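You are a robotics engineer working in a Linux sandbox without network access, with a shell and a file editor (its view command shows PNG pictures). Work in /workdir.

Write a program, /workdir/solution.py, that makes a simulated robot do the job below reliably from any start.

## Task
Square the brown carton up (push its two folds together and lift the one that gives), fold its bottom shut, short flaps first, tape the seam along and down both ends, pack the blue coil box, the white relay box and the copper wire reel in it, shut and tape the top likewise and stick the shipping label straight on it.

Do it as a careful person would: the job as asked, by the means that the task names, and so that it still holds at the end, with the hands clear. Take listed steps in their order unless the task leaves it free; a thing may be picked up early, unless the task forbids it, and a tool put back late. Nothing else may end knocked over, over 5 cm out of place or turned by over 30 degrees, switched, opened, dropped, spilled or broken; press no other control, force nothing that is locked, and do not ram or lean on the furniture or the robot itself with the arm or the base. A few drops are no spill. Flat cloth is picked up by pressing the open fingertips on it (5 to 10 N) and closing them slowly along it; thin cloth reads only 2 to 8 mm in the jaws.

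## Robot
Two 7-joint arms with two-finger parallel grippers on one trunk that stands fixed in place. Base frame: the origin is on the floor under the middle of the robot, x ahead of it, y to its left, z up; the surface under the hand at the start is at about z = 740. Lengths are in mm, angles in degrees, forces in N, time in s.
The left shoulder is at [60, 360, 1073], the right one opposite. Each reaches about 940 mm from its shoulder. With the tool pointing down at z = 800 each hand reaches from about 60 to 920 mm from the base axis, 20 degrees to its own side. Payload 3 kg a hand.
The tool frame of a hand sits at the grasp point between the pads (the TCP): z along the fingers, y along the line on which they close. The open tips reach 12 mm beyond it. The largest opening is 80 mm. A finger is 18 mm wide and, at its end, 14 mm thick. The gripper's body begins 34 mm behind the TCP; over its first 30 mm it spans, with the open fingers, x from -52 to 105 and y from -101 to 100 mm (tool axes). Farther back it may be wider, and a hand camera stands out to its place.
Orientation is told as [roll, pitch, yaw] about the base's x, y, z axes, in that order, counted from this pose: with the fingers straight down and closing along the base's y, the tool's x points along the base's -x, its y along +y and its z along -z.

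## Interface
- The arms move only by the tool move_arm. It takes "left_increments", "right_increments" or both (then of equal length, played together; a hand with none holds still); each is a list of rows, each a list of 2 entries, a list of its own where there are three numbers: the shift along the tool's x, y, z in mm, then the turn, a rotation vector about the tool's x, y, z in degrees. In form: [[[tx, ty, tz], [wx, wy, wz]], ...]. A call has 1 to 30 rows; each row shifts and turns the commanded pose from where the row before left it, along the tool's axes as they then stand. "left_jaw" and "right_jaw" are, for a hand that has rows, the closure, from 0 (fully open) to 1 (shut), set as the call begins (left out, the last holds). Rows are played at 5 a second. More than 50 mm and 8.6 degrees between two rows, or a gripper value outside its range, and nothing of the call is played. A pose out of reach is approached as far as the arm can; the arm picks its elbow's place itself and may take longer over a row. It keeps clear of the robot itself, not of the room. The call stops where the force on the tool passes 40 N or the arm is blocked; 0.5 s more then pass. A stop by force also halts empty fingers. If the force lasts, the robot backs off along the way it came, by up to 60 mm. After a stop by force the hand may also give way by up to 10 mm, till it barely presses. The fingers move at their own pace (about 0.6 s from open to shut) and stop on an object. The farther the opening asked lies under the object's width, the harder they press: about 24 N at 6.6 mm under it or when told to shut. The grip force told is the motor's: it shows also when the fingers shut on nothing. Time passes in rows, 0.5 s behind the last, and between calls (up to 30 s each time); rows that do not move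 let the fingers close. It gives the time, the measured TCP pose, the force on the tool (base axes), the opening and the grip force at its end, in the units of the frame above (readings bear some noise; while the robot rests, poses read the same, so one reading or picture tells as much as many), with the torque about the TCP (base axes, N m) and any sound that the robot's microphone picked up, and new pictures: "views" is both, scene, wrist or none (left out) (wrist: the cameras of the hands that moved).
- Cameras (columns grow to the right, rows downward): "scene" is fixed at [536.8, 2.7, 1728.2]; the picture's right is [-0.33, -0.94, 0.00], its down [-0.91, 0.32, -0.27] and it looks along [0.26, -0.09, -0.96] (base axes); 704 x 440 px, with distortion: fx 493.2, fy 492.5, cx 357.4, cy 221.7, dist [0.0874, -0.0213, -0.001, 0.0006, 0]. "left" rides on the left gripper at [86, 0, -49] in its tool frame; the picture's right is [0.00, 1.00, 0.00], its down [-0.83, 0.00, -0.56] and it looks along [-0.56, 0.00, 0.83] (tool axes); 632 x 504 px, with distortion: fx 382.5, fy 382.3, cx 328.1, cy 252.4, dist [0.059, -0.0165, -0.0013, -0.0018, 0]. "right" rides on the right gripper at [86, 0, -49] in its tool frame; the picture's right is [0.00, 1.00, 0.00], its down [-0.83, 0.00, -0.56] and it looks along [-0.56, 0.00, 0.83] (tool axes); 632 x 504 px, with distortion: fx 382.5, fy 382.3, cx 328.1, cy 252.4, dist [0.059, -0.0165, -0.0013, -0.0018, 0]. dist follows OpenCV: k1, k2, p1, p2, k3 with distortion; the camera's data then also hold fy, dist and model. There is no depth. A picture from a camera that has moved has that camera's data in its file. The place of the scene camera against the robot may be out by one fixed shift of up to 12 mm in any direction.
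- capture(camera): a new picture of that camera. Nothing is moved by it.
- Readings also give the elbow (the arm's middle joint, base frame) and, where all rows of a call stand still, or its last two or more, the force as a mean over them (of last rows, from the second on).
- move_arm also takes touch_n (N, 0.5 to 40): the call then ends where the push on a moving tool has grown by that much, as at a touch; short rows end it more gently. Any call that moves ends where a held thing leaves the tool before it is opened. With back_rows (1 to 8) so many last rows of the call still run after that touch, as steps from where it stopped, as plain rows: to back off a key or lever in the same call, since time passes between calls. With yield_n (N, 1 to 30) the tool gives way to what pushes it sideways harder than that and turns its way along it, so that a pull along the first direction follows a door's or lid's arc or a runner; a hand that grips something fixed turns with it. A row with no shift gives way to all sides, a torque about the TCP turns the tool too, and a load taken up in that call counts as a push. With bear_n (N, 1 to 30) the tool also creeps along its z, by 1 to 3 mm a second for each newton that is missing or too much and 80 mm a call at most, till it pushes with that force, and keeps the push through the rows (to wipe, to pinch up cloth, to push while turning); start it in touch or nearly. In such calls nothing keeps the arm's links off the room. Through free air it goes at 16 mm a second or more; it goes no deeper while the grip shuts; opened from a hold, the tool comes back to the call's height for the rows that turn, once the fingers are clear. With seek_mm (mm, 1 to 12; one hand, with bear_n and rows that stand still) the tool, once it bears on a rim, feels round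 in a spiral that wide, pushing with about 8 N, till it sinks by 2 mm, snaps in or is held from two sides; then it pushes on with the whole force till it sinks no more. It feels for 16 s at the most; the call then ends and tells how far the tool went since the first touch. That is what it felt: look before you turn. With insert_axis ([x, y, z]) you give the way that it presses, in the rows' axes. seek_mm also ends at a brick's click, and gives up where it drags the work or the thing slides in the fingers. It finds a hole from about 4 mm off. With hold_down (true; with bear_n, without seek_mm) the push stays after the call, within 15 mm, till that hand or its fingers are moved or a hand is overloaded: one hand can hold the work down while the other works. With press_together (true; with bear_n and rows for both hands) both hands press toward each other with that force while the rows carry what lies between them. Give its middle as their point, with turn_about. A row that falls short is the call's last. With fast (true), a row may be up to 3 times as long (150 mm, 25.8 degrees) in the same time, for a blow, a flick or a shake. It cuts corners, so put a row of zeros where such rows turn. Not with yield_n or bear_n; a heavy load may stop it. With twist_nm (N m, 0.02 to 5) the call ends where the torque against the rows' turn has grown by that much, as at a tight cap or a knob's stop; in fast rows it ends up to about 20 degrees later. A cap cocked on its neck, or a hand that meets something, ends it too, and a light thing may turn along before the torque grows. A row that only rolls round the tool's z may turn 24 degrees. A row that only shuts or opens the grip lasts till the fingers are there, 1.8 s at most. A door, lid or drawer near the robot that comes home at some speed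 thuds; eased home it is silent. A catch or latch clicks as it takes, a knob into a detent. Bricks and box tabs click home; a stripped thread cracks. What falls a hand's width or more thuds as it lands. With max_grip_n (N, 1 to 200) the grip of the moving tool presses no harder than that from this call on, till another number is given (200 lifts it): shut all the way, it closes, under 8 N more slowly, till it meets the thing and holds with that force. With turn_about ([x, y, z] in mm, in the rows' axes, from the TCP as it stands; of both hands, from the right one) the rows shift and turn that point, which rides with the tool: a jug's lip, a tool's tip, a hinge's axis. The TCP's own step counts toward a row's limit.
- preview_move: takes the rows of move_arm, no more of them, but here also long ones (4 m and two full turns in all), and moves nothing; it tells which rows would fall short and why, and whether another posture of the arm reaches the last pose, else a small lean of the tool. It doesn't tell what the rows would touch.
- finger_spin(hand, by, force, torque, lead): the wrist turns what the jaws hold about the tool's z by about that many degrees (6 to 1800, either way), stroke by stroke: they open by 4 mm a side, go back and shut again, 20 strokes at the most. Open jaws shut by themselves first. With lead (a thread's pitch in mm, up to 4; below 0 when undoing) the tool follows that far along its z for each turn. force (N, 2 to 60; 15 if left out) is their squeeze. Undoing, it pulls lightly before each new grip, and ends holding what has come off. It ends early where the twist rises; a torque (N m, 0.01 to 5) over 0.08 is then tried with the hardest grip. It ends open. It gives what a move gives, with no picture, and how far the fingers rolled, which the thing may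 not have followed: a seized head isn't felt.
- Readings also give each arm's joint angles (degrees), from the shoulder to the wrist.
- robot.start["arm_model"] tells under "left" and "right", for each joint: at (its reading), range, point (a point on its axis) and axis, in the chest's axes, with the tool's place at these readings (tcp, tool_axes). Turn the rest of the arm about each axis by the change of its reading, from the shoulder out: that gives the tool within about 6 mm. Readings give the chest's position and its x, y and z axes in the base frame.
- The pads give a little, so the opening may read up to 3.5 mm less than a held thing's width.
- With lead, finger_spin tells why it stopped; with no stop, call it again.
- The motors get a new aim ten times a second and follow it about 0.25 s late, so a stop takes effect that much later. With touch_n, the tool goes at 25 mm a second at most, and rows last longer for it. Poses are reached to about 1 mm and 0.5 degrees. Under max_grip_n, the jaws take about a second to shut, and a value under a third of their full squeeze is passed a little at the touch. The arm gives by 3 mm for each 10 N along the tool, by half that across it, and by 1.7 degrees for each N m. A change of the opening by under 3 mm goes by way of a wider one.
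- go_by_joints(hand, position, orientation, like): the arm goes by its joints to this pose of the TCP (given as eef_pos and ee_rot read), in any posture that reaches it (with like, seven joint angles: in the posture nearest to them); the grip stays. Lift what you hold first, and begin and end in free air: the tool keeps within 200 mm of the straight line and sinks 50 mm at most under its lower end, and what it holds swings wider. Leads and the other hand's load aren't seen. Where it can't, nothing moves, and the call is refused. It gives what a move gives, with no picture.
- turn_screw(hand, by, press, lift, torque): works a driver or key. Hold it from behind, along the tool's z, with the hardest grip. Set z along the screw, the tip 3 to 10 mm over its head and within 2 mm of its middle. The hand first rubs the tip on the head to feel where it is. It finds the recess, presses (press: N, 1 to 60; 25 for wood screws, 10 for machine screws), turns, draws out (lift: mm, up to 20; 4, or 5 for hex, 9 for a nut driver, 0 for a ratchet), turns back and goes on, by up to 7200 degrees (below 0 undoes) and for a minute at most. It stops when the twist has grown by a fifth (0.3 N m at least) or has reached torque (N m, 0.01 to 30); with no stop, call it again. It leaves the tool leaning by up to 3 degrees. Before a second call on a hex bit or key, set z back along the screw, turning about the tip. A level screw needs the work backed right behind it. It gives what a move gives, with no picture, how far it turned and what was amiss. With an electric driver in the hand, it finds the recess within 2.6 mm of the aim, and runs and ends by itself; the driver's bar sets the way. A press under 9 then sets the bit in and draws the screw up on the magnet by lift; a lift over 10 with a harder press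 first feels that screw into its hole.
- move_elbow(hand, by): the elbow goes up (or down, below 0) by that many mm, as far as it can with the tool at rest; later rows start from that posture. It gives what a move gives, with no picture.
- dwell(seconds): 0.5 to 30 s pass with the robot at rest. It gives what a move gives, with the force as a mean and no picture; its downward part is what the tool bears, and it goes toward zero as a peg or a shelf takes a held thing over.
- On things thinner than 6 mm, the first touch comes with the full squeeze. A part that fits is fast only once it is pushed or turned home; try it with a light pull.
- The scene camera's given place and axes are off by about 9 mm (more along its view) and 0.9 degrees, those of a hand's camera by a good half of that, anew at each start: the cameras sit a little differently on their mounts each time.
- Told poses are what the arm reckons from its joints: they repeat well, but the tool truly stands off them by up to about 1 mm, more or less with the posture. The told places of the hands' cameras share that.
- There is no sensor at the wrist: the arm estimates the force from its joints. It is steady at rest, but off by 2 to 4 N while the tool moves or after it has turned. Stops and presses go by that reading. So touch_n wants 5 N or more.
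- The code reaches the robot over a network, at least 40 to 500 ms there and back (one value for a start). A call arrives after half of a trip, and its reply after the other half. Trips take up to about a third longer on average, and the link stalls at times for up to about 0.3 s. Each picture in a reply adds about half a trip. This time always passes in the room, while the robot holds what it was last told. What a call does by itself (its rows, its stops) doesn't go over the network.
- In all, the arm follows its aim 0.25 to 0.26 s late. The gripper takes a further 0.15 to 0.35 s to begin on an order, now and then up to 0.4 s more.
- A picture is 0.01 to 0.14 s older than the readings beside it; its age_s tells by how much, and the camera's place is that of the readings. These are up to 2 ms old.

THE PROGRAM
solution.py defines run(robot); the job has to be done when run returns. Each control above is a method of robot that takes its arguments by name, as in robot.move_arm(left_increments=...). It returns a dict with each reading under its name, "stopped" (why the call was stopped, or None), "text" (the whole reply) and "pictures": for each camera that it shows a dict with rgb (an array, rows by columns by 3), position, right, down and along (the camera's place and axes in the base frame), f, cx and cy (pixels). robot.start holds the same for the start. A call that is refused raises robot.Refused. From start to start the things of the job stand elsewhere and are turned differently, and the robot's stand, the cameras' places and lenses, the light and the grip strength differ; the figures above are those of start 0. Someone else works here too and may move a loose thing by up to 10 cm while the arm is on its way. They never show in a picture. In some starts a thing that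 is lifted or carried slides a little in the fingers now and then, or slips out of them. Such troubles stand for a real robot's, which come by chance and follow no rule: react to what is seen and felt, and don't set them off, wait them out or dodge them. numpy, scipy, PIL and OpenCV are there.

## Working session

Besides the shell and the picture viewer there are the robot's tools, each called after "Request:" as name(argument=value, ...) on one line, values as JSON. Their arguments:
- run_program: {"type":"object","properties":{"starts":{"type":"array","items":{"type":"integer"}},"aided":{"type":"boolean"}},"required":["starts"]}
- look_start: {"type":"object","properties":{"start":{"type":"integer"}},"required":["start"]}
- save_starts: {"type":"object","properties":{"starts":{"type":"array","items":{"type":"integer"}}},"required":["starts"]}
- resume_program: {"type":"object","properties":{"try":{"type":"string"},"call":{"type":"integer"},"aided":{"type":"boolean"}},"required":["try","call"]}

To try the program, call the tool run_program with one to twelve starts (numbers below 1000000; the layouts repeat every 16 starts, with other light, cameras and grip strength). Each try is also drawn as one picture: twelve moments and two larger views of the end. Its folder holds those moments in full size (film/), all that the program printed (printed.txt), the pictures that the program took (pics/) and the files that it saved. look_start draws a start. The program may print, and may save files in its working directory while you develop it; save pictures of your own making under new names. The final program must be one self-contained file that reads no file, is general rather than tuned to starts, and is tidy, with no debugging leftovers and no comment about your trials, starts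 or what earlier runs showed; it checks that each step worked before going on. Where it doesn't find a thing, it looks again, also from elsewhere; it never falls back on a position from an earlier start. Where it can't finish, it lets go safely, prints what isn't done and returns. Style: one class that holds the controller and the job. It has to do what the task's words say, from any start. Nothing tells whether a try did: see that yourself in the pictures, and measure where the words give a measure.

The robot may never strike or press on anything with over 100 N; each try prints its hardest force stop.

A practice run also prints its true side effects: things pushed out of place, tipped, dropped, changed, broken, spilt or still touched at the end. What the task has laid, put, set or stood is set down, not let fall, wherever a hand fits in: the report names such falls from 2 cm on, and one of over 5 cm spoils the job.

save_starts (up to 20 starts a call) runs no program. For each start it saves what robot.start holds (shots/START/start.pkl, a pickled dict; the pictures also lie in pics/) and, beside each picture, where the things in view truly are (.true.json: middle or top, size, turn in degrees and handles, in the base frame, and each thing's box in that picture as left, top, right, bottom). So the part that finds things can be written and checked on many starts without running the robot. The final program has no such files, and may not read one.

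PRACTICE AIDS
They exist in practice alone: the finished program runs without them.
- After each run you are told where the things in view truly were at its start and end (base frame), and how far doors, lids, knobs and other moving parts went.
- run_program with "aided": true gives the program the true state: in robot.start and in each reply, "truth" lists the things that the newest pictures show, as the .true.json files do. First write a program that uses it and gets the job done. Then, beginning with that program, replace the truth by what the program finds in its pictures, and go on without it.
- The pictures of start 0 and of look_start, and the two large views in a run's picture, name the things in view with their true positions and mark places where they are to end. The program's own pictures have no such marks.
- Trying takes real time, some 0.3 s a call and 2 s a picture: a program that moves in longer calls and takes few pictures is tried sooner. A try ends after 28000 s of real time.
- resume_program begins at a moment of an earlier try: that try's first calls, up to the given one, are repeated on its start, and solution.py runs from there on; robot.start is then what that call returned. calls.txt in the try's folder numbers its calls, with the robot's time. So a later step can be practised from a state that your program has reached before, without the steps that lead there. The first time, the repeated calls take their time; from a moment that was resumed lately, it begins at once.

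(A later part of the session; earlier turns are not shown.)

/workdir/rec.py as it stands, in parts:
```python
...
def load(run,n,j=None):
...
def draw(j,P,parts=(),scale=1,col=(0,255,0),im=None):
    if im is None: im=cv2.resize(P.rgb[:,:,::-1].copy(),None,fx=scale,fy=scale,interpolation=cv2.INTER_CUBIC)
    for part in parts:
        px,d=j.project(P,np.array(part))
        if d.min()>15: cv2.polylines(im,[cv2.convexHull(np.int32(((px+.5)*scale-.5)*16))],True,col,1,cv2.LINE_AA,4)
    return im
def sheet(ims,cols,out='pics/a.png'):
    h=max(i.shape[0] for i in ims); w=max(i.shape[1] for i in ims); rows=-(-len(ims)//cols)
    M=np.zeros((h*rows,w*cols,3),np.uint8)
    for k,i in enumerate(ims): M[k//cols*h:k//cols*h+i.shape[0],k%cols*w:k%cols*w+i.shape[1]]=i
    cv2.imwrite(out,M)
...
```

Request:
run_program(starts=[9,6,13,2], aided=true)

```text
start 9: the program ran to its end; ended at 309 s after 103 calls; force stops 0; side effects: sp gun is still touched; picture: runs/053_start9/film.png
truly, at the start (base frame, mm): brown carton middle [694.0, -136.0, 742.0], turned -81.0 degrees; blue coil box middle [724.0, 60.0, 758.0], turned -120.0 degrees; brown carton inside top [650.0, -143.0, 818.0], turned -81.0 degrees; white relay box middle [668.0, 259.0, 757.0], turned 141.0 degrees; copper wire reel middle [762.0, 212.0, 760.0], turned -32.0 degrees; shipping label middle [864.0, 142.0, 815.0], turned -114.0 degrees; brown carton left bottom flap middle [604.0, -115.0, 748.0], turned to 0.0 degrees (shut 90.0, open 0.0); brown carton front bottom flap middle [606.0, -150.0, 742.0], turned to 0.0 degrees (shut 90.0, open 0.0); brown carton back bottom flap middle [629.0, -298.0, 751.0], turned to 0.0 degrees (shut 90.0, open 0.0); brown carton left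 wall middle [688.0, -101.0, 748.0], turned to 2.0 degrees (shut 90.0, open 0.0); masking tape middle [790.0, 355.0, 752.0], turned -90.0 degrees; brown carton back wall middle [717.0, -284.0, 751.0], turned to 178.0 degrees (shut 90.0, open 0.0); label feeder middle [894.0, 129.0, 777.0], turned -114.0 degrees; brown carton left top flap middle [772.0, -88.0, 748.0], turned to 0.0 degrees (shut 90.0, open 0.0); brown carton front top flap middle [781.0, -122.0, 742.0], turned to 0.0 degrees (shut 90.0, open 0.0); brown carton back top flap middle [805.0, -270.0, 751.0], turned to 0.0 degrees (shut 90.0, open 0.0)
truly, at the end (base frame, mm): brown carton middle [672.0, -198.0, 866.0], turned -24.0 degrees; blue coil box middle [631.0, 361.0, 758.0], turned 30.0 degrees; brown carton inside top [704.0, -128.0, 911.0], turned -24.0 degrees; white relay box middle [668.0, 259.0, 757.0], turned 141.0 degrees; copper wire reel middle [762.0, 212.0, 760.0], turned -32.0 degrees; shipping label middle [864.0, 142.0, 815.0], turned -114.0 degrees; red tape gun middle [496.0, -204.0, 1090.0], turned 148.0 degrees; brown carton left bottom flap middle [639.0, -101.0, 913.0], turned to 90.0 degrees (shut 90.0, open 0.0); brown carton front bottom flap middle [688.0, -163.0, 917.0], turned to 90.3 degrees (shut 90.0, open 0.0); brown carton back bottom flap middle [726.0, -96.0, 917.0], turned to 90.3 degrees (shut 90.0, open 0.0); brown carton left wall middle [605.0, -83.0, 866.0], turned to 87.4 degrees (shut 90.0, open 0.0); brown carton back wall middle [742.0, -61.0, 866.0], turned to 92.6 degrees (shut 90.0, open 0.0); brown carton right bottom flap middle [775.0, -159.0, 913.0], turned to 90.0 degrees (shut 90.0, open 0.0); brown carton left top flap middle [605.0, -83.0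, 782.0], turned to 0.0 degrees (shut 90.0, open 0.0); brown carton right wall middle [809.0, -176.0, 866.0], turned to 87.4 degrees (shut 90.0, open 0.0); brown carton back top flap middle [742.0, -61.0, 778.0], turned to -0.1 degrees (shut 90.0, open 0.0)
truly, parts that move: brown carton left bottom flap turns from 90 (shut) to 0 (open) degrees: 0 at the start, 0 to 120 on the way, 90 at the end; brown carton front bottom flap turns from 90 (shut) to 0 (open) degrees: 0 at the start, -108.4 to 90.8 on the way, 90.3 at the end; brown carton back bottom flap turns from 90 (shut) to 0 (open) degrees: 0 at the start, -104.3 to 90.3 on the way, 90.3 at the end; brown carton left wall turns from 90 (shut) to 0 (open) degrees: 2 at the start, 2 to 135 on the way, 87.4 at the end; brown carton back wall turns from 90 (shut) to 0 (open) degrees: 178 at the start, 45 to 178 on the way, 92.6 at the end; brown carton left top flap turns from 90 (shut) to 0 (open) degrees: 0 at the start, 0 to 0 on the way, 0 at the end; brown carton front top flap turns from 90 (shut) to 0 (open) degrees: 0 at the start, 0 to 1.8 on the way, 0.8 at the end; brown carton back top flap turns from 90 (shut) to 0 (open) degrees: 0 at the start, -0.6 to 2.6 on the way, -0.1 at the end

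start 6: the program ran to its end; ended at 352 s after 114 calls; force stops 1, the hardest at 40 N; side effects: sp gun is still touched; picture: runs/053_start6/film.png
truly, at the start (base frame, mm): brown carton middle [735.0, -206.0, 742.0], turned -72.0 degrees; blue coil box middle [752.0, 138.0, 758.0], turned -167.0 degrees; brown carton inside top [693.0, -220.0, 818.0], turned -72.0 degrees; white relay box middle [670.0, 275.0, 757.0], turned -43.0 degrees; copper wire reel middle [630.0, 69.0, 760.0], turned 102.0 degrees; shipping label middle [779.0, 9.0, 815.0], turned -92.0 degrees; brown carton left bottom flap middle [643.0, -199.0, 748.0], turned to 0.0 degrees (shut 90.0, open 0.0); brown carton front bottom flap middle [651.0, -234.0, 742.0], turned to 0.0 degrees (shut 90.0, open 0.0); brown carton back bottom flap middle [698.0, -376.0, 751.0], turned to 0.0 degrees (shut 90.0, open 0.0); brown carton left wall middle [724.0, -172.0, 748.0], turned to 2.0 degrees (shut 90.0, open 0.0); label feeder middle [812.0, 8.0, 777.0], turned -92.0 degrees; masking tape middle [790.0, 305.0, 752.0], turned -90.0 degrees; brown carton back wall middle [782.0, -348.0, 751.0], turned to 178.0 degrees (shut 90.0, open 0.0); brown carton left top flap middle [805.0, -146.0, 748.0], turned to 0.0 degrees (shut 90.0, open 0.0); brown carton front top flap middle [819.0, -178.0, 742.0], turned to 0.0 degrees (shut 90.0, open 0.0)
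truly, at the end (base frame, mm): brown carton middle [650.0, -192.0, 866.0], turned -30.0 degrees; blue coil box middle [745.0, 175.0, 758.0], turned -165.0 degrees; brown carton inside top [688.0, -126.0, 911.0], turned -30.0 degrees; white relay box middle [670.0, 275.0, 757.0], turned -43.0 degrees; copper wire reel middle [599.0, 210.0, 760.0], turned 97.0 degrees; shipping label middle [779.0, 9.0, 815.0], turned -92.0 degrees; red tape gun middle [500.0, -231.0, 1081.0], turned 154.0 degrees; brown carton front bottom flap middle [669.0, -159.0, 917.0], turned to 90.3 degrees (shut 90.0, open 0.0); brown carton left bottom flap middle [627.0, -92.0, 913.0], turned to 90.0 degrees (shut 90.0, open 0.0); brown carton back bottom flap middle [714.0, -96.0, 917.0], turned to 90.3 degrees (shut 90.0, open 0.0); brown carton left wall middle [595.0, -71.0, 866.0], turned to 87.4 degrees (shut 90.0, open 0.0); brown carton back wall middle [733.0, -63.0, 866.0], turned to 92.6 degrees (shut 90.0, open 0.0); brown carton right bottom flap middle [756.0, -164.0, 913.0], turned to 90.0 degrees (shut 90.0, open 0.0); brown carton left top flap middle [595.0, -71.0, 782.0], turned to 0.0 degrees (shut 90.0, open 0.0); brown carton back top flap middle [733.0, -63.0, 778.0], turned to 0.4 degrees (shut 90.0, open 0.0); label feeder middle [812.0, 8.0, 777.0], turned -92.0 degrees
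truly, parts that move: brown carton left bottom flap turns from 90 (shut) to 0 (open) degrees: 0 at the start, 0 to 119.1 on the way, 90 at the end; brown carton front bottom flap turns from 90 (shut) to 0 (open) degrees: 0 at the start, -109.1 to 90.8 on the way, 90.3 at the end; brown carton back bottom flap turns from 90 (shut) to 0 (open) degrees: 0 at the start, -104.7 to 90.3 on the way, 90.3 at the end; brown carton left wall turns from 90 (shut) to 0 (open) degrees: 2 at the start, 2 to 135 on the way, 87.4 at the end; brown carton back wall turns from 90 (shut) to 0 (open) degrees: 178 at the start, 45 to 178 on the way, 92.6 at the end; brown carton left top flap turns from 90 (shut) to 0 (open) degrees: 0 at the start, 0 to 0 on the way, 0 at the end; brown carton front top flap turns from 90 (shut) to 0 (open) degrees: 0 at the start, -0.1 to 2 on the way, 1.4 at the end; brown carton back top flap turns from 90 (shut) to 0 (open) degrees: 0 at the start, -0.9 to 3.1 on the way, 0.4 at the end

start 13: the program ran to its end; ended at 228 s after 77 calls; force stops 1, the hardest at 47 N; side effects: sp carton front bottom is still touched; sp carton back bottom is still touched; picture: runs/053_start13/film.png
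truly, at the start (base frame, mm): brown carton middle [699.0, -214.0, 742.0], turned -77.0 degrees; blue coil box middle [918.0, -172.0, 758.0], turned 26.0 degrees; brown carton inside top [656.0, -225.0, 818.0], turned -77.0 degrees; white relay box middle [679.0, 150.0, 757.0], turned 85.0 degrees; copper wire reel middle [780.0, -46.0, 760.0], turned -55.0 degrees; shipping label middle [778.0, 100.0, 815.0], turned -72.0 degrees; brown carton back bottom flap middle [647.0, -381.0, 751.0], turned to 0.0 degrees (shut 90.0, open 0.0); brown carton front bottom flap middle [613.0, -235.0, 742.0], turned to 0.0 degrees (shut 90.0, open 0.0); brown carton left bottom flap middle [608.0, -200.0, 748.0], turned to 0.0 degrees (shut 90.0, open 0.0); brown carton right bottom flap middle [659.0, -414.0, 744.0], turned to -0.0 degrees (shut 90.0, open 0.0); label feeder middle [809.0, 110.0, 777.0], turned -72.0 degrees; brown carton back wall middle [734.0, -360.0, 751.0], turned to 178.0 degrees (shut 90.0, open 0.0); brown carton left wall middle [691.0, -180.0, 748.0], turned to 2.0 degrees (shut 90.0, open 0.0); masking tape middle [840.0, 305.0, 752.0], turned -90.0 degrees; brown carton left top flap middle [773.0, -160.0, 748.0], turned to 0.0 degrees (shut 90.0, open 0.0); brown carton back top flap middle [820.0, -339.0, 751.0], turned to 0.0 degrees (shut 90.0, open 0.0)
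truly, at the end (base frame, mm): brown carton middle [586.0, -169.0, 862.0], turned -89.0 degrees; blue coil box middle [707.0, 344.0, 758.0], turned 0.0 degrees; brown carton inside top [661.0, -168.0, 909.0], turned -89.0 degrees; white relay box middle [679.0, 150.0, 757.0], turned 85.0 degrees; shipping label middle [778.0, 100.0, 815.0], turned -72.0 degrees; brown carton front bottom flap middle [588.0, -169.0, 951.0], turned to 8.8 degrees (shut 90.0, open 0.0); brown carton left bottom flap middle [659.0, -60.0, 950.0], turned to 0.0 degrees (shut 90.0, open 0.0); brown carton back bottom flap middle [737.0, -176.0, 956.0], turned to -2.0 degrees (shut 90.0, open 0.0); brown carton right bottom flap middle [660.0, -284.0, 950.0], turned to -0.0 degrees (shut 90.0, open 0.0); brown carton left wall middle [662.0, -60.0, 865.0], turned to 86.7 degrees (shut 90.0, open 0.0); brown carton back wall middle [739.0, -176.0, 867.0], turned to 93.3 degrees (shut 90.0, open 0.0); brown carton right wall middle [663.0, -284.0, 865.0], turned to 86.7 degrees (shut 90.0, open 0.0); brown carton front top flap middle [589.0, -169.0, 773.0], turned to 0.1 degrees (shut 90.0, open 0.0); brown carton left top flap middle [665.0, -61.0, 780.0], turned to 0.6 degrees (shut 90.0, open 0.0); brown carton right top flap middle [666.0, -284.0, 780.0], turned to -0.4 degrees (shut 90.0, open 0.0); brown carton back top flap middle [741.0, -176.0, 779.0], turned to 1.2 degrees (shut 90.0, open 0.0)
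truly, parts that move: brown carton back bottom flap turns from 90 (shut) to 0 (open) degrees: 0 at the start, -3.4 to 0 on the way, -2 at the end; brown carton front bottom flap turns from 90 (shut) to 0 (open) degrees: 0 at the start, -0.1 to 11.6 on the way, 8.8 at the end; brown carton left bottom flap turns from 90 (shut) to 0 (open) degrees: 0 at the start, 0 to 0 on the way, 0 at the end; brown carton right bottom flap turns from 90 (shut) to 0 (open) degrees: -0 at the start, -0 to -0 on the way, -0 at the end; brown carton back wall turns from 90 (shut) to 0 (open) degrees: 178 at the start, 45 to 178 on the way, 93.3 at the end; brown carton left wall turns from 90 (shut) to 0 (open) degrees: 2 at the start, 2 to 135 on the way, 86.7 at the end; brown carton left top flap turns from 90 (shut) to 0 (open) degrees: 0 at the start, 0 to 0.6 on the way, 0.6 at the end; brown carton back top flap turns from 90 (shut) to 0 (open) degrees: 0 at the start, 0 to 1.2 on the way, 1.2 at the end

start 2: the program ran to its end; ended at 247 s after 82 calls; force stops 0; side effects: sp carton back bottom is still touched; sp carton front bottom is still touched; picture: runs/053_start2/film.png
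truly, at the start (base frame, mm): blue coil box middle [677.0, 31.0, 758.0], turned 150.0 degrees; brown carton inside top [678.0, -189.0, 818.0], turned -88.0 degrees; white relay box middle [676.0, 163.0, 757.0], turned -44.0 degrees; copper wire reel middle [776.0, 140.0, 760.0], turned 91.0 degrees; shipping label middle [849.0, 32.0, 815.0], turned -101.0 degrees; masking tape middle [790.0, 255.0, 752.0], turned -90.0 degrees; brown carton back bottom flap middle [639.0, -340.0, 751.0], turned to 0.0 degrees (shut 90.0, open 0.0); brown carton back wall middle [728.0, -337.0, 751.0], turned to 178.0 degrees (shut 90.0, open 0.0); brown carton front bottom flap middle [634.0, -190.0, 742.0], turned to 0.0 degrees (shut 90.0, open 0.0); brown carton left bottom flap middle [637.0, -155.0, 748.0], turned to 0.0 degrees (shut 90.0, open 0.0); brown carton back top flap middle [817.0, -334.0, 751.0], turned to 0.0 degrees (shut 90.0, open 0.0); label feeder middle [881.0, 25.0, 777.0], turned -101.0 degrees; brown carton left wall middle [721.0, -152.0, 748.0], turned to 2.0 degrees (shut 90.0, open 0.0); brown carton front top flap middle [811.0, -184.0, 742.0], turned to 0.0 degrees (shut 90.0, open 0.0); brown carton left top flap middle [806.0, -149.0, 748.0], turned to 0.0 degrees (shut 90.0, open 0.0); red tape gun middle [805.0, -617.0, 769.0], turned 6.0 degrees
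truly, at the end (base frame, mm): brown carton middle [659.0, -199.0, 866.0], turned -28.0 degrees; blue coil box middle [645.0, 269.0, 758.0], turned -150.0 degrees; brown carton inside top [695.0, -132.0, 911.0], turned -28.0 degrees; white relay box middle [676.0, 163.0, 757.0], turned -44.0 degrees; copper wire reel middle [776.0, 140.0, 760.0], turned 91.0 degrees; shipping label middle [849.0, 32.0, 815.0], turned -101.0 degrees; brown carton left bottom flap middle [633.0, -100.0, 913.0], turned to 90.0 degrees (shut 90.0, open 0.0); brown carton left wall middle [600.0, -80.0, 866.0], turned to 87.4 degrees (shut 90.0, open 0.0); red tape gun middle [805.0, -617.0, 769.0], turned 6.0 degrees; brown carton front bottom flap middle [677.0, -166.0, 917.0], turned to 90.3 degrees (shut 90.0, open 0.0); brown carton back bottom flap middle [720.0, -101.0, 917.0], turned to 90.3 degrees (shut 90.0, open 0.0); brown carton back wall middle [738.0, -67.0, 866.0], turned to 92.6 degrees (shut 90.0, open 0.0); brown carton right bottom flap middle [764.0, -167.0, 913.0], turned to 90.0 degrees (shut 90.0, open 0.0); brown carton front top flap middle [659.0, -199.0, 778.0], turned to 1.0 degrees (shut 90.0, open 0.0); brown carton right wall middle [797.0, -187.0, 866.0], turned to 87.4 degrees (shut 90.0, open 0.0); parcel scale tare button middle [1005.0, -799.0, 759.0], slid to -0.0 (shut 0.0, open 2.0)
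truly, parts that move: brown carton back bottom flap turns from 90 (shut) to 0 (open) degrees: 0 at the start, -105.8 to 90.3 on the way, 90.3 at the end; brown carton back wall turns from 90 (shut) to 0 (open) degrees: 178 at the start, 45 to 178 on the way, 92.6 at the end; brown carton front bottom flap turns from 90 (shut) to 0 (open) degrees: 0 at the start, -108.3 to 90.7 on the way, 90.3 at the end; brown carton left bottom flap turns from 90 (shut) to 0 (open) degrees: 0 at the start, 0 to 124 on the way, 90 at the end; brown carton back top flap turns from 90 (shut) to 0 (open) degrees: 0 at the start, -1.8 to 2.2 on the way, 1.5 at the end; brown carton left wall turns from 90 (shut) to 0 (open) degrees: 2 at the start, 2 to 135 on the way, 87.4 at the end; brown carton front top flap turns from 90 (shut) to 0 (open) degrees: 0 at the start, -0.4 to 2.2 on the way, 1 at the end; brown carton left top flap turns from 90 (shut) to 0 (open) degrees: 0 at the start, 0 to 0 on the way, 0 at the end
```

```bash
cd /workdir; ./show.py 053 | cut -c1-200
```

```text
--- 053_start13
== 0 find the things call 0 t 0.0 cpu 1
== 1 make room call 4 t 16.8 cpu 21
4 site [670 -170 16] room 12 spare 24 table (array([600., -860]), array([1020., 396])) clutter 4
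== 2 square the up call 37 t 126.7 cpu 36
 46 149.7 square_up>pop_open l[643 -59 755] e8.9 F[-13 25 9] w56.4 r[743 -431 758] e12.7 F[9 -29 -1] w56.1
 47 151.4 square_up>pop_open r[743 -429 783] e10.8 F[7 -25 2] w56.1
== 3 stand it up call 64 t 198.8 cpu 38
 65 203.3 stand_up>tumble l[626 -70 859] e2.5 F[-3 4 3] w43.8 LIM5=-161 r[706 -349 858] e0.9 F[-1 1 4] w43.8
 66 204.3 stand_up>tumble l[630 -81 859] e1.8 F[-4 6 4] w43.8 LIM5=-159 r[703 -338 858] e0.8 F[0 0 2] w43.8
 67 206.1 stand_up>tumble l[632 -87 860] e4.2 F[-7 15 6] w43.5 LIM5=-158 r[701 -334 860] e6.6 F[4 -9 5] w44.1
72 bottom up srl [657 -171 -89 89 6 4 3 91] sc0.88 sh0.81 err [-0.1 -0.5 4.5 0.5] bbf=0 fbf=0 ftf=0 lbf=0 ltf=0 lw=88 rbf=0 rtf=0
== 4 shut and tape the bottom call 72 t 219.3 cpu 39
72 bottom up srl [657 -171 -89 89 5 4 3 92] sc0.88 sh0.81 err [-0.1 -0.5 4.5 0.5] bbf=0 fbf=0 ftf=0 lbf=0 ltf=0 lw=88 rbf=0 rtf=0
 73 226.7 open_out>align r[611 -171 983] e15.9 F[0 -6 31] w60.0
 74 227.9 align>grip r[614 -171 992] e9.5 F[0 -6 33] w23.1 STOP stopped in row 1 (right hand): the force on the tool passed its limit at 47 N (the readings are from
FAILED shut and tape the bottom stopped in row 1 (right hand): the force on the tool passed its limit at 47 N (the readings are from after the stop); the commanded pose is now the measured one
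--- 053_start2
== 0 find the things call 0 t 0.0 cpu 1
== 1 make room call 4 t 16.8 cpu 20
4 site [662 -170 8] room 15 spare 24 table (array([552., -860]), array([1020., 348])) clutter 5
== 2 square the up call 15 t 58.5 cpu 23
== 3 stand it up call 42 t 134.1 cpu 25
 43 139.9 stand_up>tumble l[632 -61 857] e0.7 F[1 -1 0] w43.5 LIM5=-158 r[672 -350 857] e0.8 F[-1 -4 1] w43.5 LIM7=-203
 44 140.9 stand_up>tumble l[634 -73 857] e0.6 F[-1 -3 -1] w43.5 LIM5=-157 r[671 -339 857] e0.6 F[-1 -6 0] w43.5 LIM7=-203
 45 142.8 stand_up>tumble l[636 -80 858] e4.2 F[0 9 1] w43.2 LIM5=-156 r[670 -333 859] e5.7 F[1 -13 3] w43.8 LIM7=-203
== 4 shut and tape the bottom call 50 t 155.5 cpu 26
79 spot tape gun R [744.3 -640.5 6.1] sc0.42 sh0.50 err [-26.4 -2.5 0.1]
FAILED shut and tape the bottom the tape gun has moved
--- 053_start6
== 0 find the things call 0 t 0.0 cpu 1
== 1 make room call 4 t 18.0 cpu 20
4 site [622 -215 8] room 4 spare 15 table (array([552., -860]), array([1020., 396])) clutter 3
== 2 square the up call 24 t 80.9 cpu 23
== 3 stand it up call 51 t 163.9 cpu 25
 52 170.5 stand_up>tumble l[590 -106 858] e0.8 F[-4 0 1] w44.0 LIM5=-159 r[636 -394 856] e1.2 F[0 -1 -1] w44.0 LIM7=-205
 53 171.7 stand_up>tumble l[592 -117 858] e0.7 F[-2 3 0] w44.2 LIM5=-158 r[634 -383 856] e1.1 F[0 -2 1] w44.2 LIM7=-205
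 54 173.7 stand_up>tumble l[594 -124 859] e4.2 F[-6 13 5] w43.9 LIM5=-157 r[633 -378 858] e6.6 F[2 -11 0] w44.4 LIM7=-205
== 4 shut and tape the bottom call 59 t 187.4 cpu 26
108 342.8 seal>roll_tape r[428 -37 1174] e1.8 F[3 2 -6] w25.3 T0.44 el1379 rip, snap
111 350.9 seal>set_down r[534 -229 1116] e541.2 F[2 2 -4] w21.9 LIM6=-32 T-0.31 el1393
FAILED shut and tape the bottom right hand out of reach, approached as far as the arm can
--- 053_start9
== 0 find the things call 0 t 0.0 cpu 1
== 1 make room call 4 t 16.4 cpu 21
4 site [678 -110 8] room 26 spare 35 table (array([548., -860]), array([1020., 448])) clutter 7
== 2 square the up call 15 t 63.0 cpu 24
== 3 stand it up call 42 t 137.7 cpu 26
 43 143.6 stand_up>tumble l[644 -2 858] e1.0 F[-2 -4 -1] w43.7 LIM5=-159 r[689 -293 857] e1.1 F[1 1 2] w44.0
 44 144.7 stand_up>tumble l[646 -14 858] e1.3 F[-4 -4 -1] w43.7 LIM5=-158 r[687 -280 857] e0.4 F[0 0 2] w44.0
 45 146.5 stand_up>tumble l[648 -21 859] e4.7 F[-7 6 0] w43.7 LIM5=-157 r[686 -275 858] e5.9 F[2 -6 3] w44.4
== 4 shut and tape the bottom call 50 t 159.4 cpu 26
 96 297.3 roll_tape>roll r[520 -27 1045] e2.2 F[-3 1 -2] w22.2 T0.92 el1389 snap, rip
 97 300.4 seal>roll_tape r[430 -45 1175] e2.0 F[1 -3 -2] w21.8 T0.34 el1379 snap
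100 308.7 seal>set_down r[526 -204 1115] e490.2 F[-2 -3 -4] w21.8 LIM6=-32 T0.01 el1389
FAILED shut and tape the bottom right hand out of reach, approached as far as the arm can
```

```bash
cd /workdir; ./show.py 053_start9 -a 50-103 | cut -c1-190; ./show.py 053_start6 -a 92-112 | cut -c1-190; grep -v "^#" runs/041_start9/solution.py | tail -32 | cut -c1-220
```

```text
--- 053_start9
 50 159.4 tumble>view_l[608 82 1102] e1.9 F[-2 -4 0] w43.7 r[607 -322 1100] e1.2 F[1 2 2] w44.0 PIC
 bottom up srl [658 -130 -89 89 1 1 2 0] sc0.84 sh0.92 err [0.5 0.4 0.5 0.7] bbf=0 btf=0 fbf=0 ftf=1 lbf=0 ltf=0 lw=89 rbf=0 rtf=0
== 4 shut and tape the bottom call 50 t 159.4 cpu 26
 bottom up srl [658 -130 -89 89 1 1 2 0] sc0.84 sh0.93 err [0.5 0.2 0.5 0.7] bbf=0 btf=0 fbf=0 ftf=1 lbf=0 ltf=0 lw=89 rbf=0 rtf=0
 51 166.0 open_out>align r[582 -133 974] e2.1 F[-3 -1 0] w55.9
 52 168.1 align>grip r[582 -133 974] e2.1 F[-3 -1 0] w3.3
 53 171.7 open_out>align r[642 -187 975] e1.5 F[-4 1 -1] w3.3
 54 173.6 align>grip r[642 -187 975] e1.3 F[-3 1 -2] w40.3
 55 174.9 open_out>align r[641 -188 1065] e1.5 F[-1 1 -2] w40.3
 56 178.3 align>view_l[608 81 1102] e1.0 F[-2 -3 -2] w43.7 r[607 -322 1101] e1.4 F[0 0 2] w40.3 PIC
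 bottom up srl [690 -130 -31 78 0 1 0 0] sc0.79 sh0.90 err [-0.7 0.7 0.5 -1.2] bbf=0 btf=0 fbf=0 ftf=0 lbf=0 ltf=0 lw=78 rbf=0 rtf=0
 bottom up srl [691 -131 -31 77 2 0 -1 0] sc0.83 sh0.91 err [-0.8 1 0.5 -1.2] bbf=0 btf=0 fbf=0 ftf=0 lbf=0 ltf=0 lw=78 rbf=0 rtf=0
 57 182.1 open_out>splay l[721 -80 989] e1.1 F[-4 -3 -2] w55.9 r[661 -182 989] e1.3 F[1 2 2] w56.2
 58 185.6 open_out>splay l[755 -22 920] e5.8 F[-3 -3 6] w55.5 r[628 -238 917] e3.0 F[-2 1 9] w55.9
 59 188.8 open_out>splay l[736 6 1066] e1.4 F[-4 -4 0] w55.9 r[617 -253 1064] e1.5 F[0 2 1] w56.2
 60 191.1 splay>view_l[607 82 1103] e1.9 F[-2 -3 -1] w55.9 r[607 -322 1101] e1.2 F[0 2 1] w56.2 PIC
 bottom up srl [694 -131 -31 76 5 -52 -5 -56] sc0.81 sh0.81 err [0.4 0.6 0.5 0.2] bbf=-53 btf=0 fbf=-55 ftf=0 lbf=0 ltf=0 lw=82 rbf=0 rtf=0
 62 198.3 shut>fold_short_flaps l[562 -53 975] e1.2 F[0 -3 0] w55.9 r[805 -200 984] e1.9 F[0 4 2] w56.2
 63 203.6 shut>fold_short_flaps l[631 -94 907] e2.6 F[0 -5 1] w55.9 r[755 -169 906] e1.5 F[0 5 8] w56.2
 64 206.7 shut>fold_short_flaps l[625 -90 1050] e0.3 F[-1 -3 0] w55.9 r[770 -178 1029] e1.4 F[1 2 2] w56.2
 65 209.5 seal>shut r[607 -322 1100] e1.5 F[-1 1 2] w56.2 PIC
 bottom up sr [697 -132 -31 87 64 -52 68 -56] sc0.82 sh0.97 err [1.4 1.5 0.5 -0] bbf=-53 btf=1 fbf=-55 ftf=0 lbf=64 ltf=0 lw=87 rbf=66
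 66 213.3 seal>shut l[717 -96 978] e1.0 F[-4 -4 0] w79.9
 67 215.2 seal>shut l[718 -95 913] e4.7 F[-4 -1 8] w79.9
 68 217.2 seal>shut r[627 -287 946] e1.3 F[0 1 2] w40.3
 69 219.8 seal>shut r[688 -186 962] e1.8 F[-2 -4 3] w40.3
 70 222.3 seal>shut r[701 -166 933] e2.8 F[-2 -1 8] w40.0
 71 224.7 seal>shut l[696 -15 1029] e1.2 F[-6 -2 0] w79.9 PIC
 bottom up sl [696 -132 -31 88 90 -54 88 98] sc0.81 sh0.73 err [-0.7 -2.3 0.5 -0.1] bbf=-53 btf=2 fbf=90 ftf=0 lbf=89 lw=87 rbf=89 rtf=0
 72 229.4 seal>shut l[689 26 958] e0.4 F[-1 -5 -1] w43.7
 73 232.6 seal>shut l[628 -74 976] e1.2 F[1 1 -1] w44.4
 74 235.9 seal>shut l[618 -92 932] e10.3 F[-3 -3 15] w44.0
 75 237.9 seal>shut r[606 -322 1101] e1.6 F[0 3 1] w40.3 PIC
 bottom up sr [697 -130 -30 87 85 88 85 94] sc0.92 sh0.97 err [0.7 1.4 0.5 -0.4] bbf=90 btf=1 fbf=90 ftf=1 lbf=90 ltf=0 lw=87 rbf=90
 76 241.0 seal>take_gun r[559 -501 1049] e1.8 F[0 1 0] w40.3
 78 245.8 take_gun>pick r[722 -516 884] e1.0 F[-1 0 2] w60.3 PIC
 spot tape gun R [721.1 -520.8 -8.2] sc0.83 sh0.73 err [1.7 -1.9 -0.2]
 79 247.8 take_gun>pick r[722 -521 816] e2.2 F[-1 1 2] w60.3 PIC
 spot tape gun R [719.2 -520.5 -8] sc0.60 sh0.89 err [-0.3 -1.6 -0]
 80 251.0 take_gun>pick r[720 -520 770] e1.2 F[0 0 1] w60.3
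 81 253.3 pick>grip r[720 -520 770] e1.2 F[0 -1 1] w21.8
 82 255.7 roll_tape>rise r[720 -520 969] e1.1 F[1 0 -4] w21.8 T0.02 el1312
 83 261.9 seal>roll_tape r[852 -221 1120] e1.8 F[-1 -3 -2] w21.8 T0.07 el1279 PIC
 inhand tape gun [-35.3 17 0.9]
 85 264.8 seal>roll_tape r[840 -215 1056] e1.8 F[-1 0 -2] w21.8 T0.19 el1271
 86 266.8 roll_tape>roll r[821 -204 1056] e2.6 F[4 -5 -2] w22.2 T-0.68 el1286 rip
 87 269.2 roll_tape>roll r[819 -203 1097] e2.7 F[4 -5 -2] w22.2 T-0.50 el1301 rip
 88 275.9 roll_tape>roll r[655 -107 1105] e3.0 F[1 -3 4] w21.8 T-0.25 el1376 rip, rip, rip, rip
 89 279.8 seal>roll_tape l[704 -75 973] e1.4 F[-3 -4 1] w40.0
 90 281.4 seal>roll_tape l[705 -76 934] e6.9 F[-7 -5 13] w40.0
 91 287.1 roll_tape>roll r[516 -26 1078] e2.6 F[2 -3 6] w21.8 T-0.59 el1394 rip, rip, rip
 92 289.7 roll_tape>roll r[494 -12 1065] e2.0 F[-1 -1 1] w21.8 T0.38 el1395
 93 292.4 roll_tape>roll r[492 -12 1023] e2.6 F[-3 1 0] w21.8 T0.64 el1389 rip
 94 294.0 roll_tape>roll r[500 -16 1030] e1.6 F[-3 -1 -1] w21.8 T0.48 el1389
 95 295.6 roll_tape>roll r[510 -22 1038] e1.5 F[-5 1 -3] w22.2 T0.77 el1389
 96 297.3 roll_tape>roll r[520 -27 1045] e2.2 F[-3 1 -2] w22.2 T0.92 el1389 snap, rip
 97 300.4 seal>roll_tape r[430 -45 1175] e2.0 F[1 -3 -2] w21.8 T0.34 el1379 snap
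 98 303.0 seal>roll_tape l[606 80 1101] e1.0 F[-2 -3 -1] w40.0
 99 304.6 set_down>rise r[429 -45 1175] e2.4 F[0 -2 -2] w21.8 T0.23 el1379
100 308.7 seal>set_down r[526 -204 1115] e490.2 F[-2 -3 -4] w21.8 LIM6=-32 T0.01 el1389
FAILED shut and tape the bottom right hand out of reach, approached as far as the arm can
--- 053_start6
 93 299.6 seal>roll_tape r[848 -219 1119] e1.4 F[2 1 -3] w21.9 T0.11 el1282 PIC
 inhand tape gun [-38.5 17.3 4.5]
 95 302.9 seal>roll_tape r[838 -213 1055] e1.6 F[3 0 -4] w21.9 T0.20 el1272
 96 305.1 roll_tape>roll r[817 -202 1055] e3.1 F[8 1 -3] w22.3 T-0.44 el1289
 97 307.8 roll_tape>roll r[817 -201 1096] e2.7 F[5 0 -4] w22.3 T-0.36 el1303
 98 314.7 roll_tape>roll r[654 -102 1104] e2.4 F[4 3 3] w23.1 T-0.21 el1377
 99 318.8 seal>roll_tape l[702 -70 975] e2.2 F[-3 5 2] w39.8
100 320.6 seal>roll_tape l[701 -71 934] e7.1 F[-4 5 15] w40.0 rip
101 326.4 roll_tape>roll r[516 -19 1076] e1.6 F[3 1 1] w23.0 T-0.11 el1395 rip, rip, rip
102 329.2 roll_tape>roll r[493 -6 1065] e1.8 F[4 1 2] w22.8 T-0.41 el1395 rip
103 332.1 roll_tape>roll r[492 -5 1026] e2.6 F[2 2 4] w26.5 T-0.79 el1389 rip
104 334.0 roll_tape>roll r[500 -10 1032] e2.1 F[4 3 4] w27.0 T-0.68 el1389 rip
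105 335.8 roll_tape>roll r[510 -15 1040] e2.6 F[3 2 4] w27.4 T-0.75 el1390
106 337.6 roll_tape>roll r[520 -20 1048] e3.6 F[2 3 6] w27.9 T-0.75 el1390
107 339.4 roll_tape>roll r[530 -27 1054] e3.8 F[4 3 7] w28.4 T-0.83 el1389 rip
108 342.8 seal>roll_tape r[428 -37 1174] e1.8 F[3 2 -6] w25.3 T0.44 el1379 rip, snap
109 345.5 seal>roll_tape l[607 81 1100] e0.9 F[-1 0 -2] w40.0
110 346.5 set_down>rise r[428 -37 1175] e1.3 F[3 2 -5] w25.2 T0.39 el1377
111 350.9 seal>set_down r[534 -229 1116] e541.2 F[2 2 -4] w21.9 LIM6=-32 T-0.31 el1393
FAILED shut and tape the bottom right hand out of reach, approached as far as the arm can
import sys; sys.path.insert(0,'/workdir')
from dev import *
from dev import print
def run(robot):
    j=J(robot); az=-32.3; s,w=axes(az); T=V(680.5,-121.5,844.75)
    j.cmd['right']=gun(T+Z*7,az,65)
    def rep():
        F=np.array(j.last.get('right_mean force',[0,0,0])); print('    Fs,Fw,Fz',V(F@s,F@w,F[2]),'Tw %.2f'%(np.array(j.last['right_wrist_torque'])@w))
    def go(pts,**k):
        j.move(right=[roll(T,az,*p) for p in pts],step=8,deg=4,hold=3,**k); rep()
    p,R=j.pose('left'); j.cmd['left']=(p-Z*12,R)
    def L(h,a=-20): return flap_pose(T-Z*3.5+w*75+s*a,w,90,22,42,h)
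    j.move(left=[(p+Z*25-s*10,R),(p+Z*40+w*110-s*20,R),L(40)],left_jaw=.5)
    j.move(left=L(-7),step=10)
    go([(-50,0,0,55,7),(-105,0,0,46,7)]); go([(-113.5,0,-b,45-b/18,6) for b in (0,20,40,60,75,90)])
    go([(-113.5,-25,-90,40,7),(-113.5,-75,-90,40,7)]); j.q()
    for g in(43,46,49,52,56,60):
        go([(-113.5,-75,-90,g,6)])
        if 'snap' in str(j.last.get('heard')): break
    go([(-135,-72,-90,g,0),(-175,-60,-90,g,0)])
    p,R=j.pose('left'); f,_=axes(-8); P=V(719.8,-518.5,769); Rg=frame(-Z,-f)
    j.move(right=[gun(T-s*180-w*60+Z*100,az,48),(P+Z*260,Rg),(P+Z*30,Rg)],left=[(p+Z*50+w*30,R),(V(600,200,1050),rot([0,0,0])),(V(600,200,1050),rot([0,0,0]))],step=35,deg=7); j.q()
    j.move(right=(P,Rg),step=10,hold=1); j.grip(right_jaw=.25); j.move(right=(P+Z*200,Rg))
    j.move(right=look(T+s*220-w*90+Z*90,T+s*113-Z*40,up=-Z),views='wrist')
    j.move(right=(V(520,-560,1050),rot([0,0,0])))
    j.move(left=look(T-s*230+Z*90,T-s*113-Z*40,up=-Z),views='wrist')
    j.move(left=(V(600,200,1050),rot([0,0,0]))); j.snap()
```

```bash
cd /workdir; cat rec.py; ./show.py 053_start2 -a 76-82 | cut -c1-190; python3 rec.py 053_start13 3 0.8 72
```

```text
import sys,pickle,glob,time,numpy as np,json
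from types import SimpleNamespace as NS
exec(''.join(open(f).read() for f in sorted(glob.glob('/workdir/src/*.py'))))
np.set_printoptions(precision=1,suppress=True,linewidth=200)
def raw(run,n):
    d=pickle.load(open('/workdir/runs/%s/rec/%03d.pkl'%(run,n),'rb'))
    for p in d['pictures'].values(): p['rgb']=cv2.imdecode(p['rgb'],1)[:,:,::-1].copy()
    return d
def load(run,n,j=None):
    d=raw(run,n)
    if j is None:
        j=CartonPacker(NS(start=d['readings'])); vars(j).update(d['state'])
    j.readings=d['readings']; j.pictures={c:j.develop(c,p) for c,p in d['pictures'].items()}
    for c,p in d['pictures'].items():
        P=j.pictures[c]; P.rgb=cv2.undistort(p['rgb'],P.lens,vec(*p['dist']))
    j.truth={t['name']:t for t in d['truth']}
    return j
def recs(run): return sorted(int(f[-7:-4]) for f in glob.glob('/workdir/runs/%s/rec/*.pkl'%run))
def draw(j,P,parts=(),scale=1,col=(0,255,0),im=None):
    if im is None: im=cv2.resize(P.rgb[:,:,::-1].copy(),None,fx=scale,fy=scale,interpolation=cv2.INTER_CUBIC)
    for part in parts:
        px,d=j.project(P,np.array(part))
        if d.min()>15: cv2.polylines(im,[cv2.convexHull(np.int32(((px+.5)*scale-.5)*16))],True,col,1,cv2.LINE_AA,4)
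    return im
def sheet(ims,cols,out='pics/a.png'):
    h=max(i.shape[0] for i in ims); w=max(i.shape[1] for i in ims); rows=-(-len(ims)//cols)
    M=np.zeros((h*rows,w*cols,3),np.uint8)
    for k,i in enumerate(ims): M[k//cols*h:k//cols*h+i.shape[0],k%cols*w:k%cols*w+i.shape[1]]=i
    cv2.imwrite(out,M)
if __name__=='__main__':  # rec.py run cols scale n[:cams] ...
    run=sys.argv[1]; ims=[]; sc=float(sys.argv[3])
    for a in sys.argv[4:]:
        n,_,cams=a.partition(':'); d=raw(run,int(n))
        for c,p in d['pictures'].items():
            if not cams or c[0] in cams:
                im=cv2.resize(p['rgb'][:,:,::-1],None,fx=sc,fy=sc,interpolation=cv2.INTER_AREA if sc<1 else cv2.INTER_CUBIC)
                if c!='scene': im=im[::-1,::-1].copy()
                cv2.putText(im,n+c[0],(3,14),0,.5,(0,255,255),1); ims.append(im)
    sheet(ims,int(sys.argv[2]))
--- 053_start2
 76 238.7 seal>take_gun r[560 -501 1050] e0.8 F[-2 -1 0] w40.0
 78 243.7 take_gun>pick r[771 -636 884] e0.4 F[-1 0 1] w60.0 PIC
 spot tape gun R [772 -638.2 5.5] sc0.85 sh0.70 err [1.3 -0.1 -0.5]
 79 245.8 take_gun>pick r[772 -637 814] e0.9 F[-2 0 2] w60.0 PIC
 spot tape gun R [744.3 -640.5 6.1] sc0.42 sh0.50 err [-26.4 -2.5 0.1]
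FAILED shut and tape the bottom the tape gun has moved
```

View /workdir/pics/a.png

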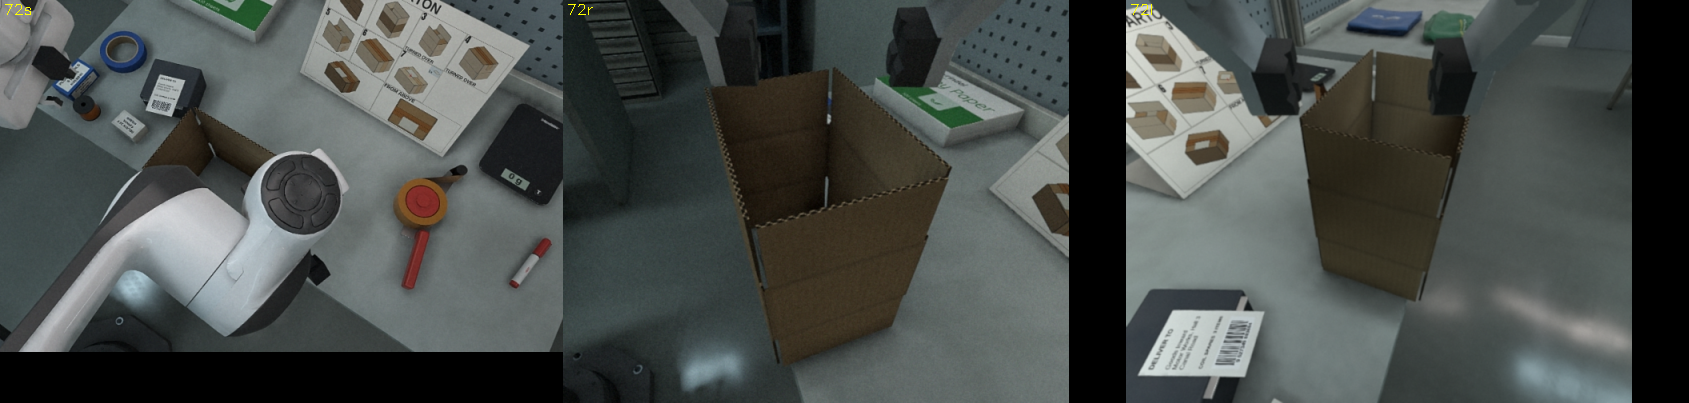

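```bash
cd /workdir; ./show.py 053_start6 -a 84-92 | cut -c1-190; python3 - <<'E'
from rec import *
ims=[]
for run,n,c in(('053_start2',78,'right'),('053_start2',79,'right'),('053_start9',79,'right'),('053_start9',102,'left'),('053_start6',113,'left'),('053_start6',93,'right')):
    j=load(run,n); P=j.pictures[c]; ims.append(draw(j,P,scale=.9)[::-1,::-1].copy())
sheet(ims,3)
E
```

```text
--- 053_start6
 84 271.8 seal>shut r[607 -322 1101] e0.9 F[0 -2 -1] w40.1 PIC
 bottom up sr [693 -126 -31 88 94 90 85 96] sc0.92 sh0.97 err [-0.5 1.4 0.5 -0.8] bbf=90 btf=1 fbf=90 ftf=1 lbf=90 ltf=0 lw=87 rbf=90
 85 275.2 seal>take_gun r[559 -500 1050] e1.5 F[0 1 0] w40.1
 87 281.9 take_gun>pick r[746 -608 884] e0.3 F[1 1 1] w60.2 PIC
 spot tape gun R [749.1 -608.7 17.2] sc0.83 sh0.77 err [0.6 0.6 0.2]
 88 284.1 take_gun>pick r[750 -609 816] e1.7 F[0 0 0] w60.2 PIC
 spot tape gun R [745.8 -609.7 17.5] sc0.53 sh0.89 err [-2.7 -0.3 0.5]
 89 287.4 take_gun>pick r[746 -611 770] e1.4 F[1 0 1] w60.2
 90 289.8 pick>grip r[746 -610 769] e0.5 F[0 0 -1] w21.9
 91 291.6 roll_tape>rise r[745 -610 969] e1.2 F[1 1 -5] w21.9 T0.20 el1270
```

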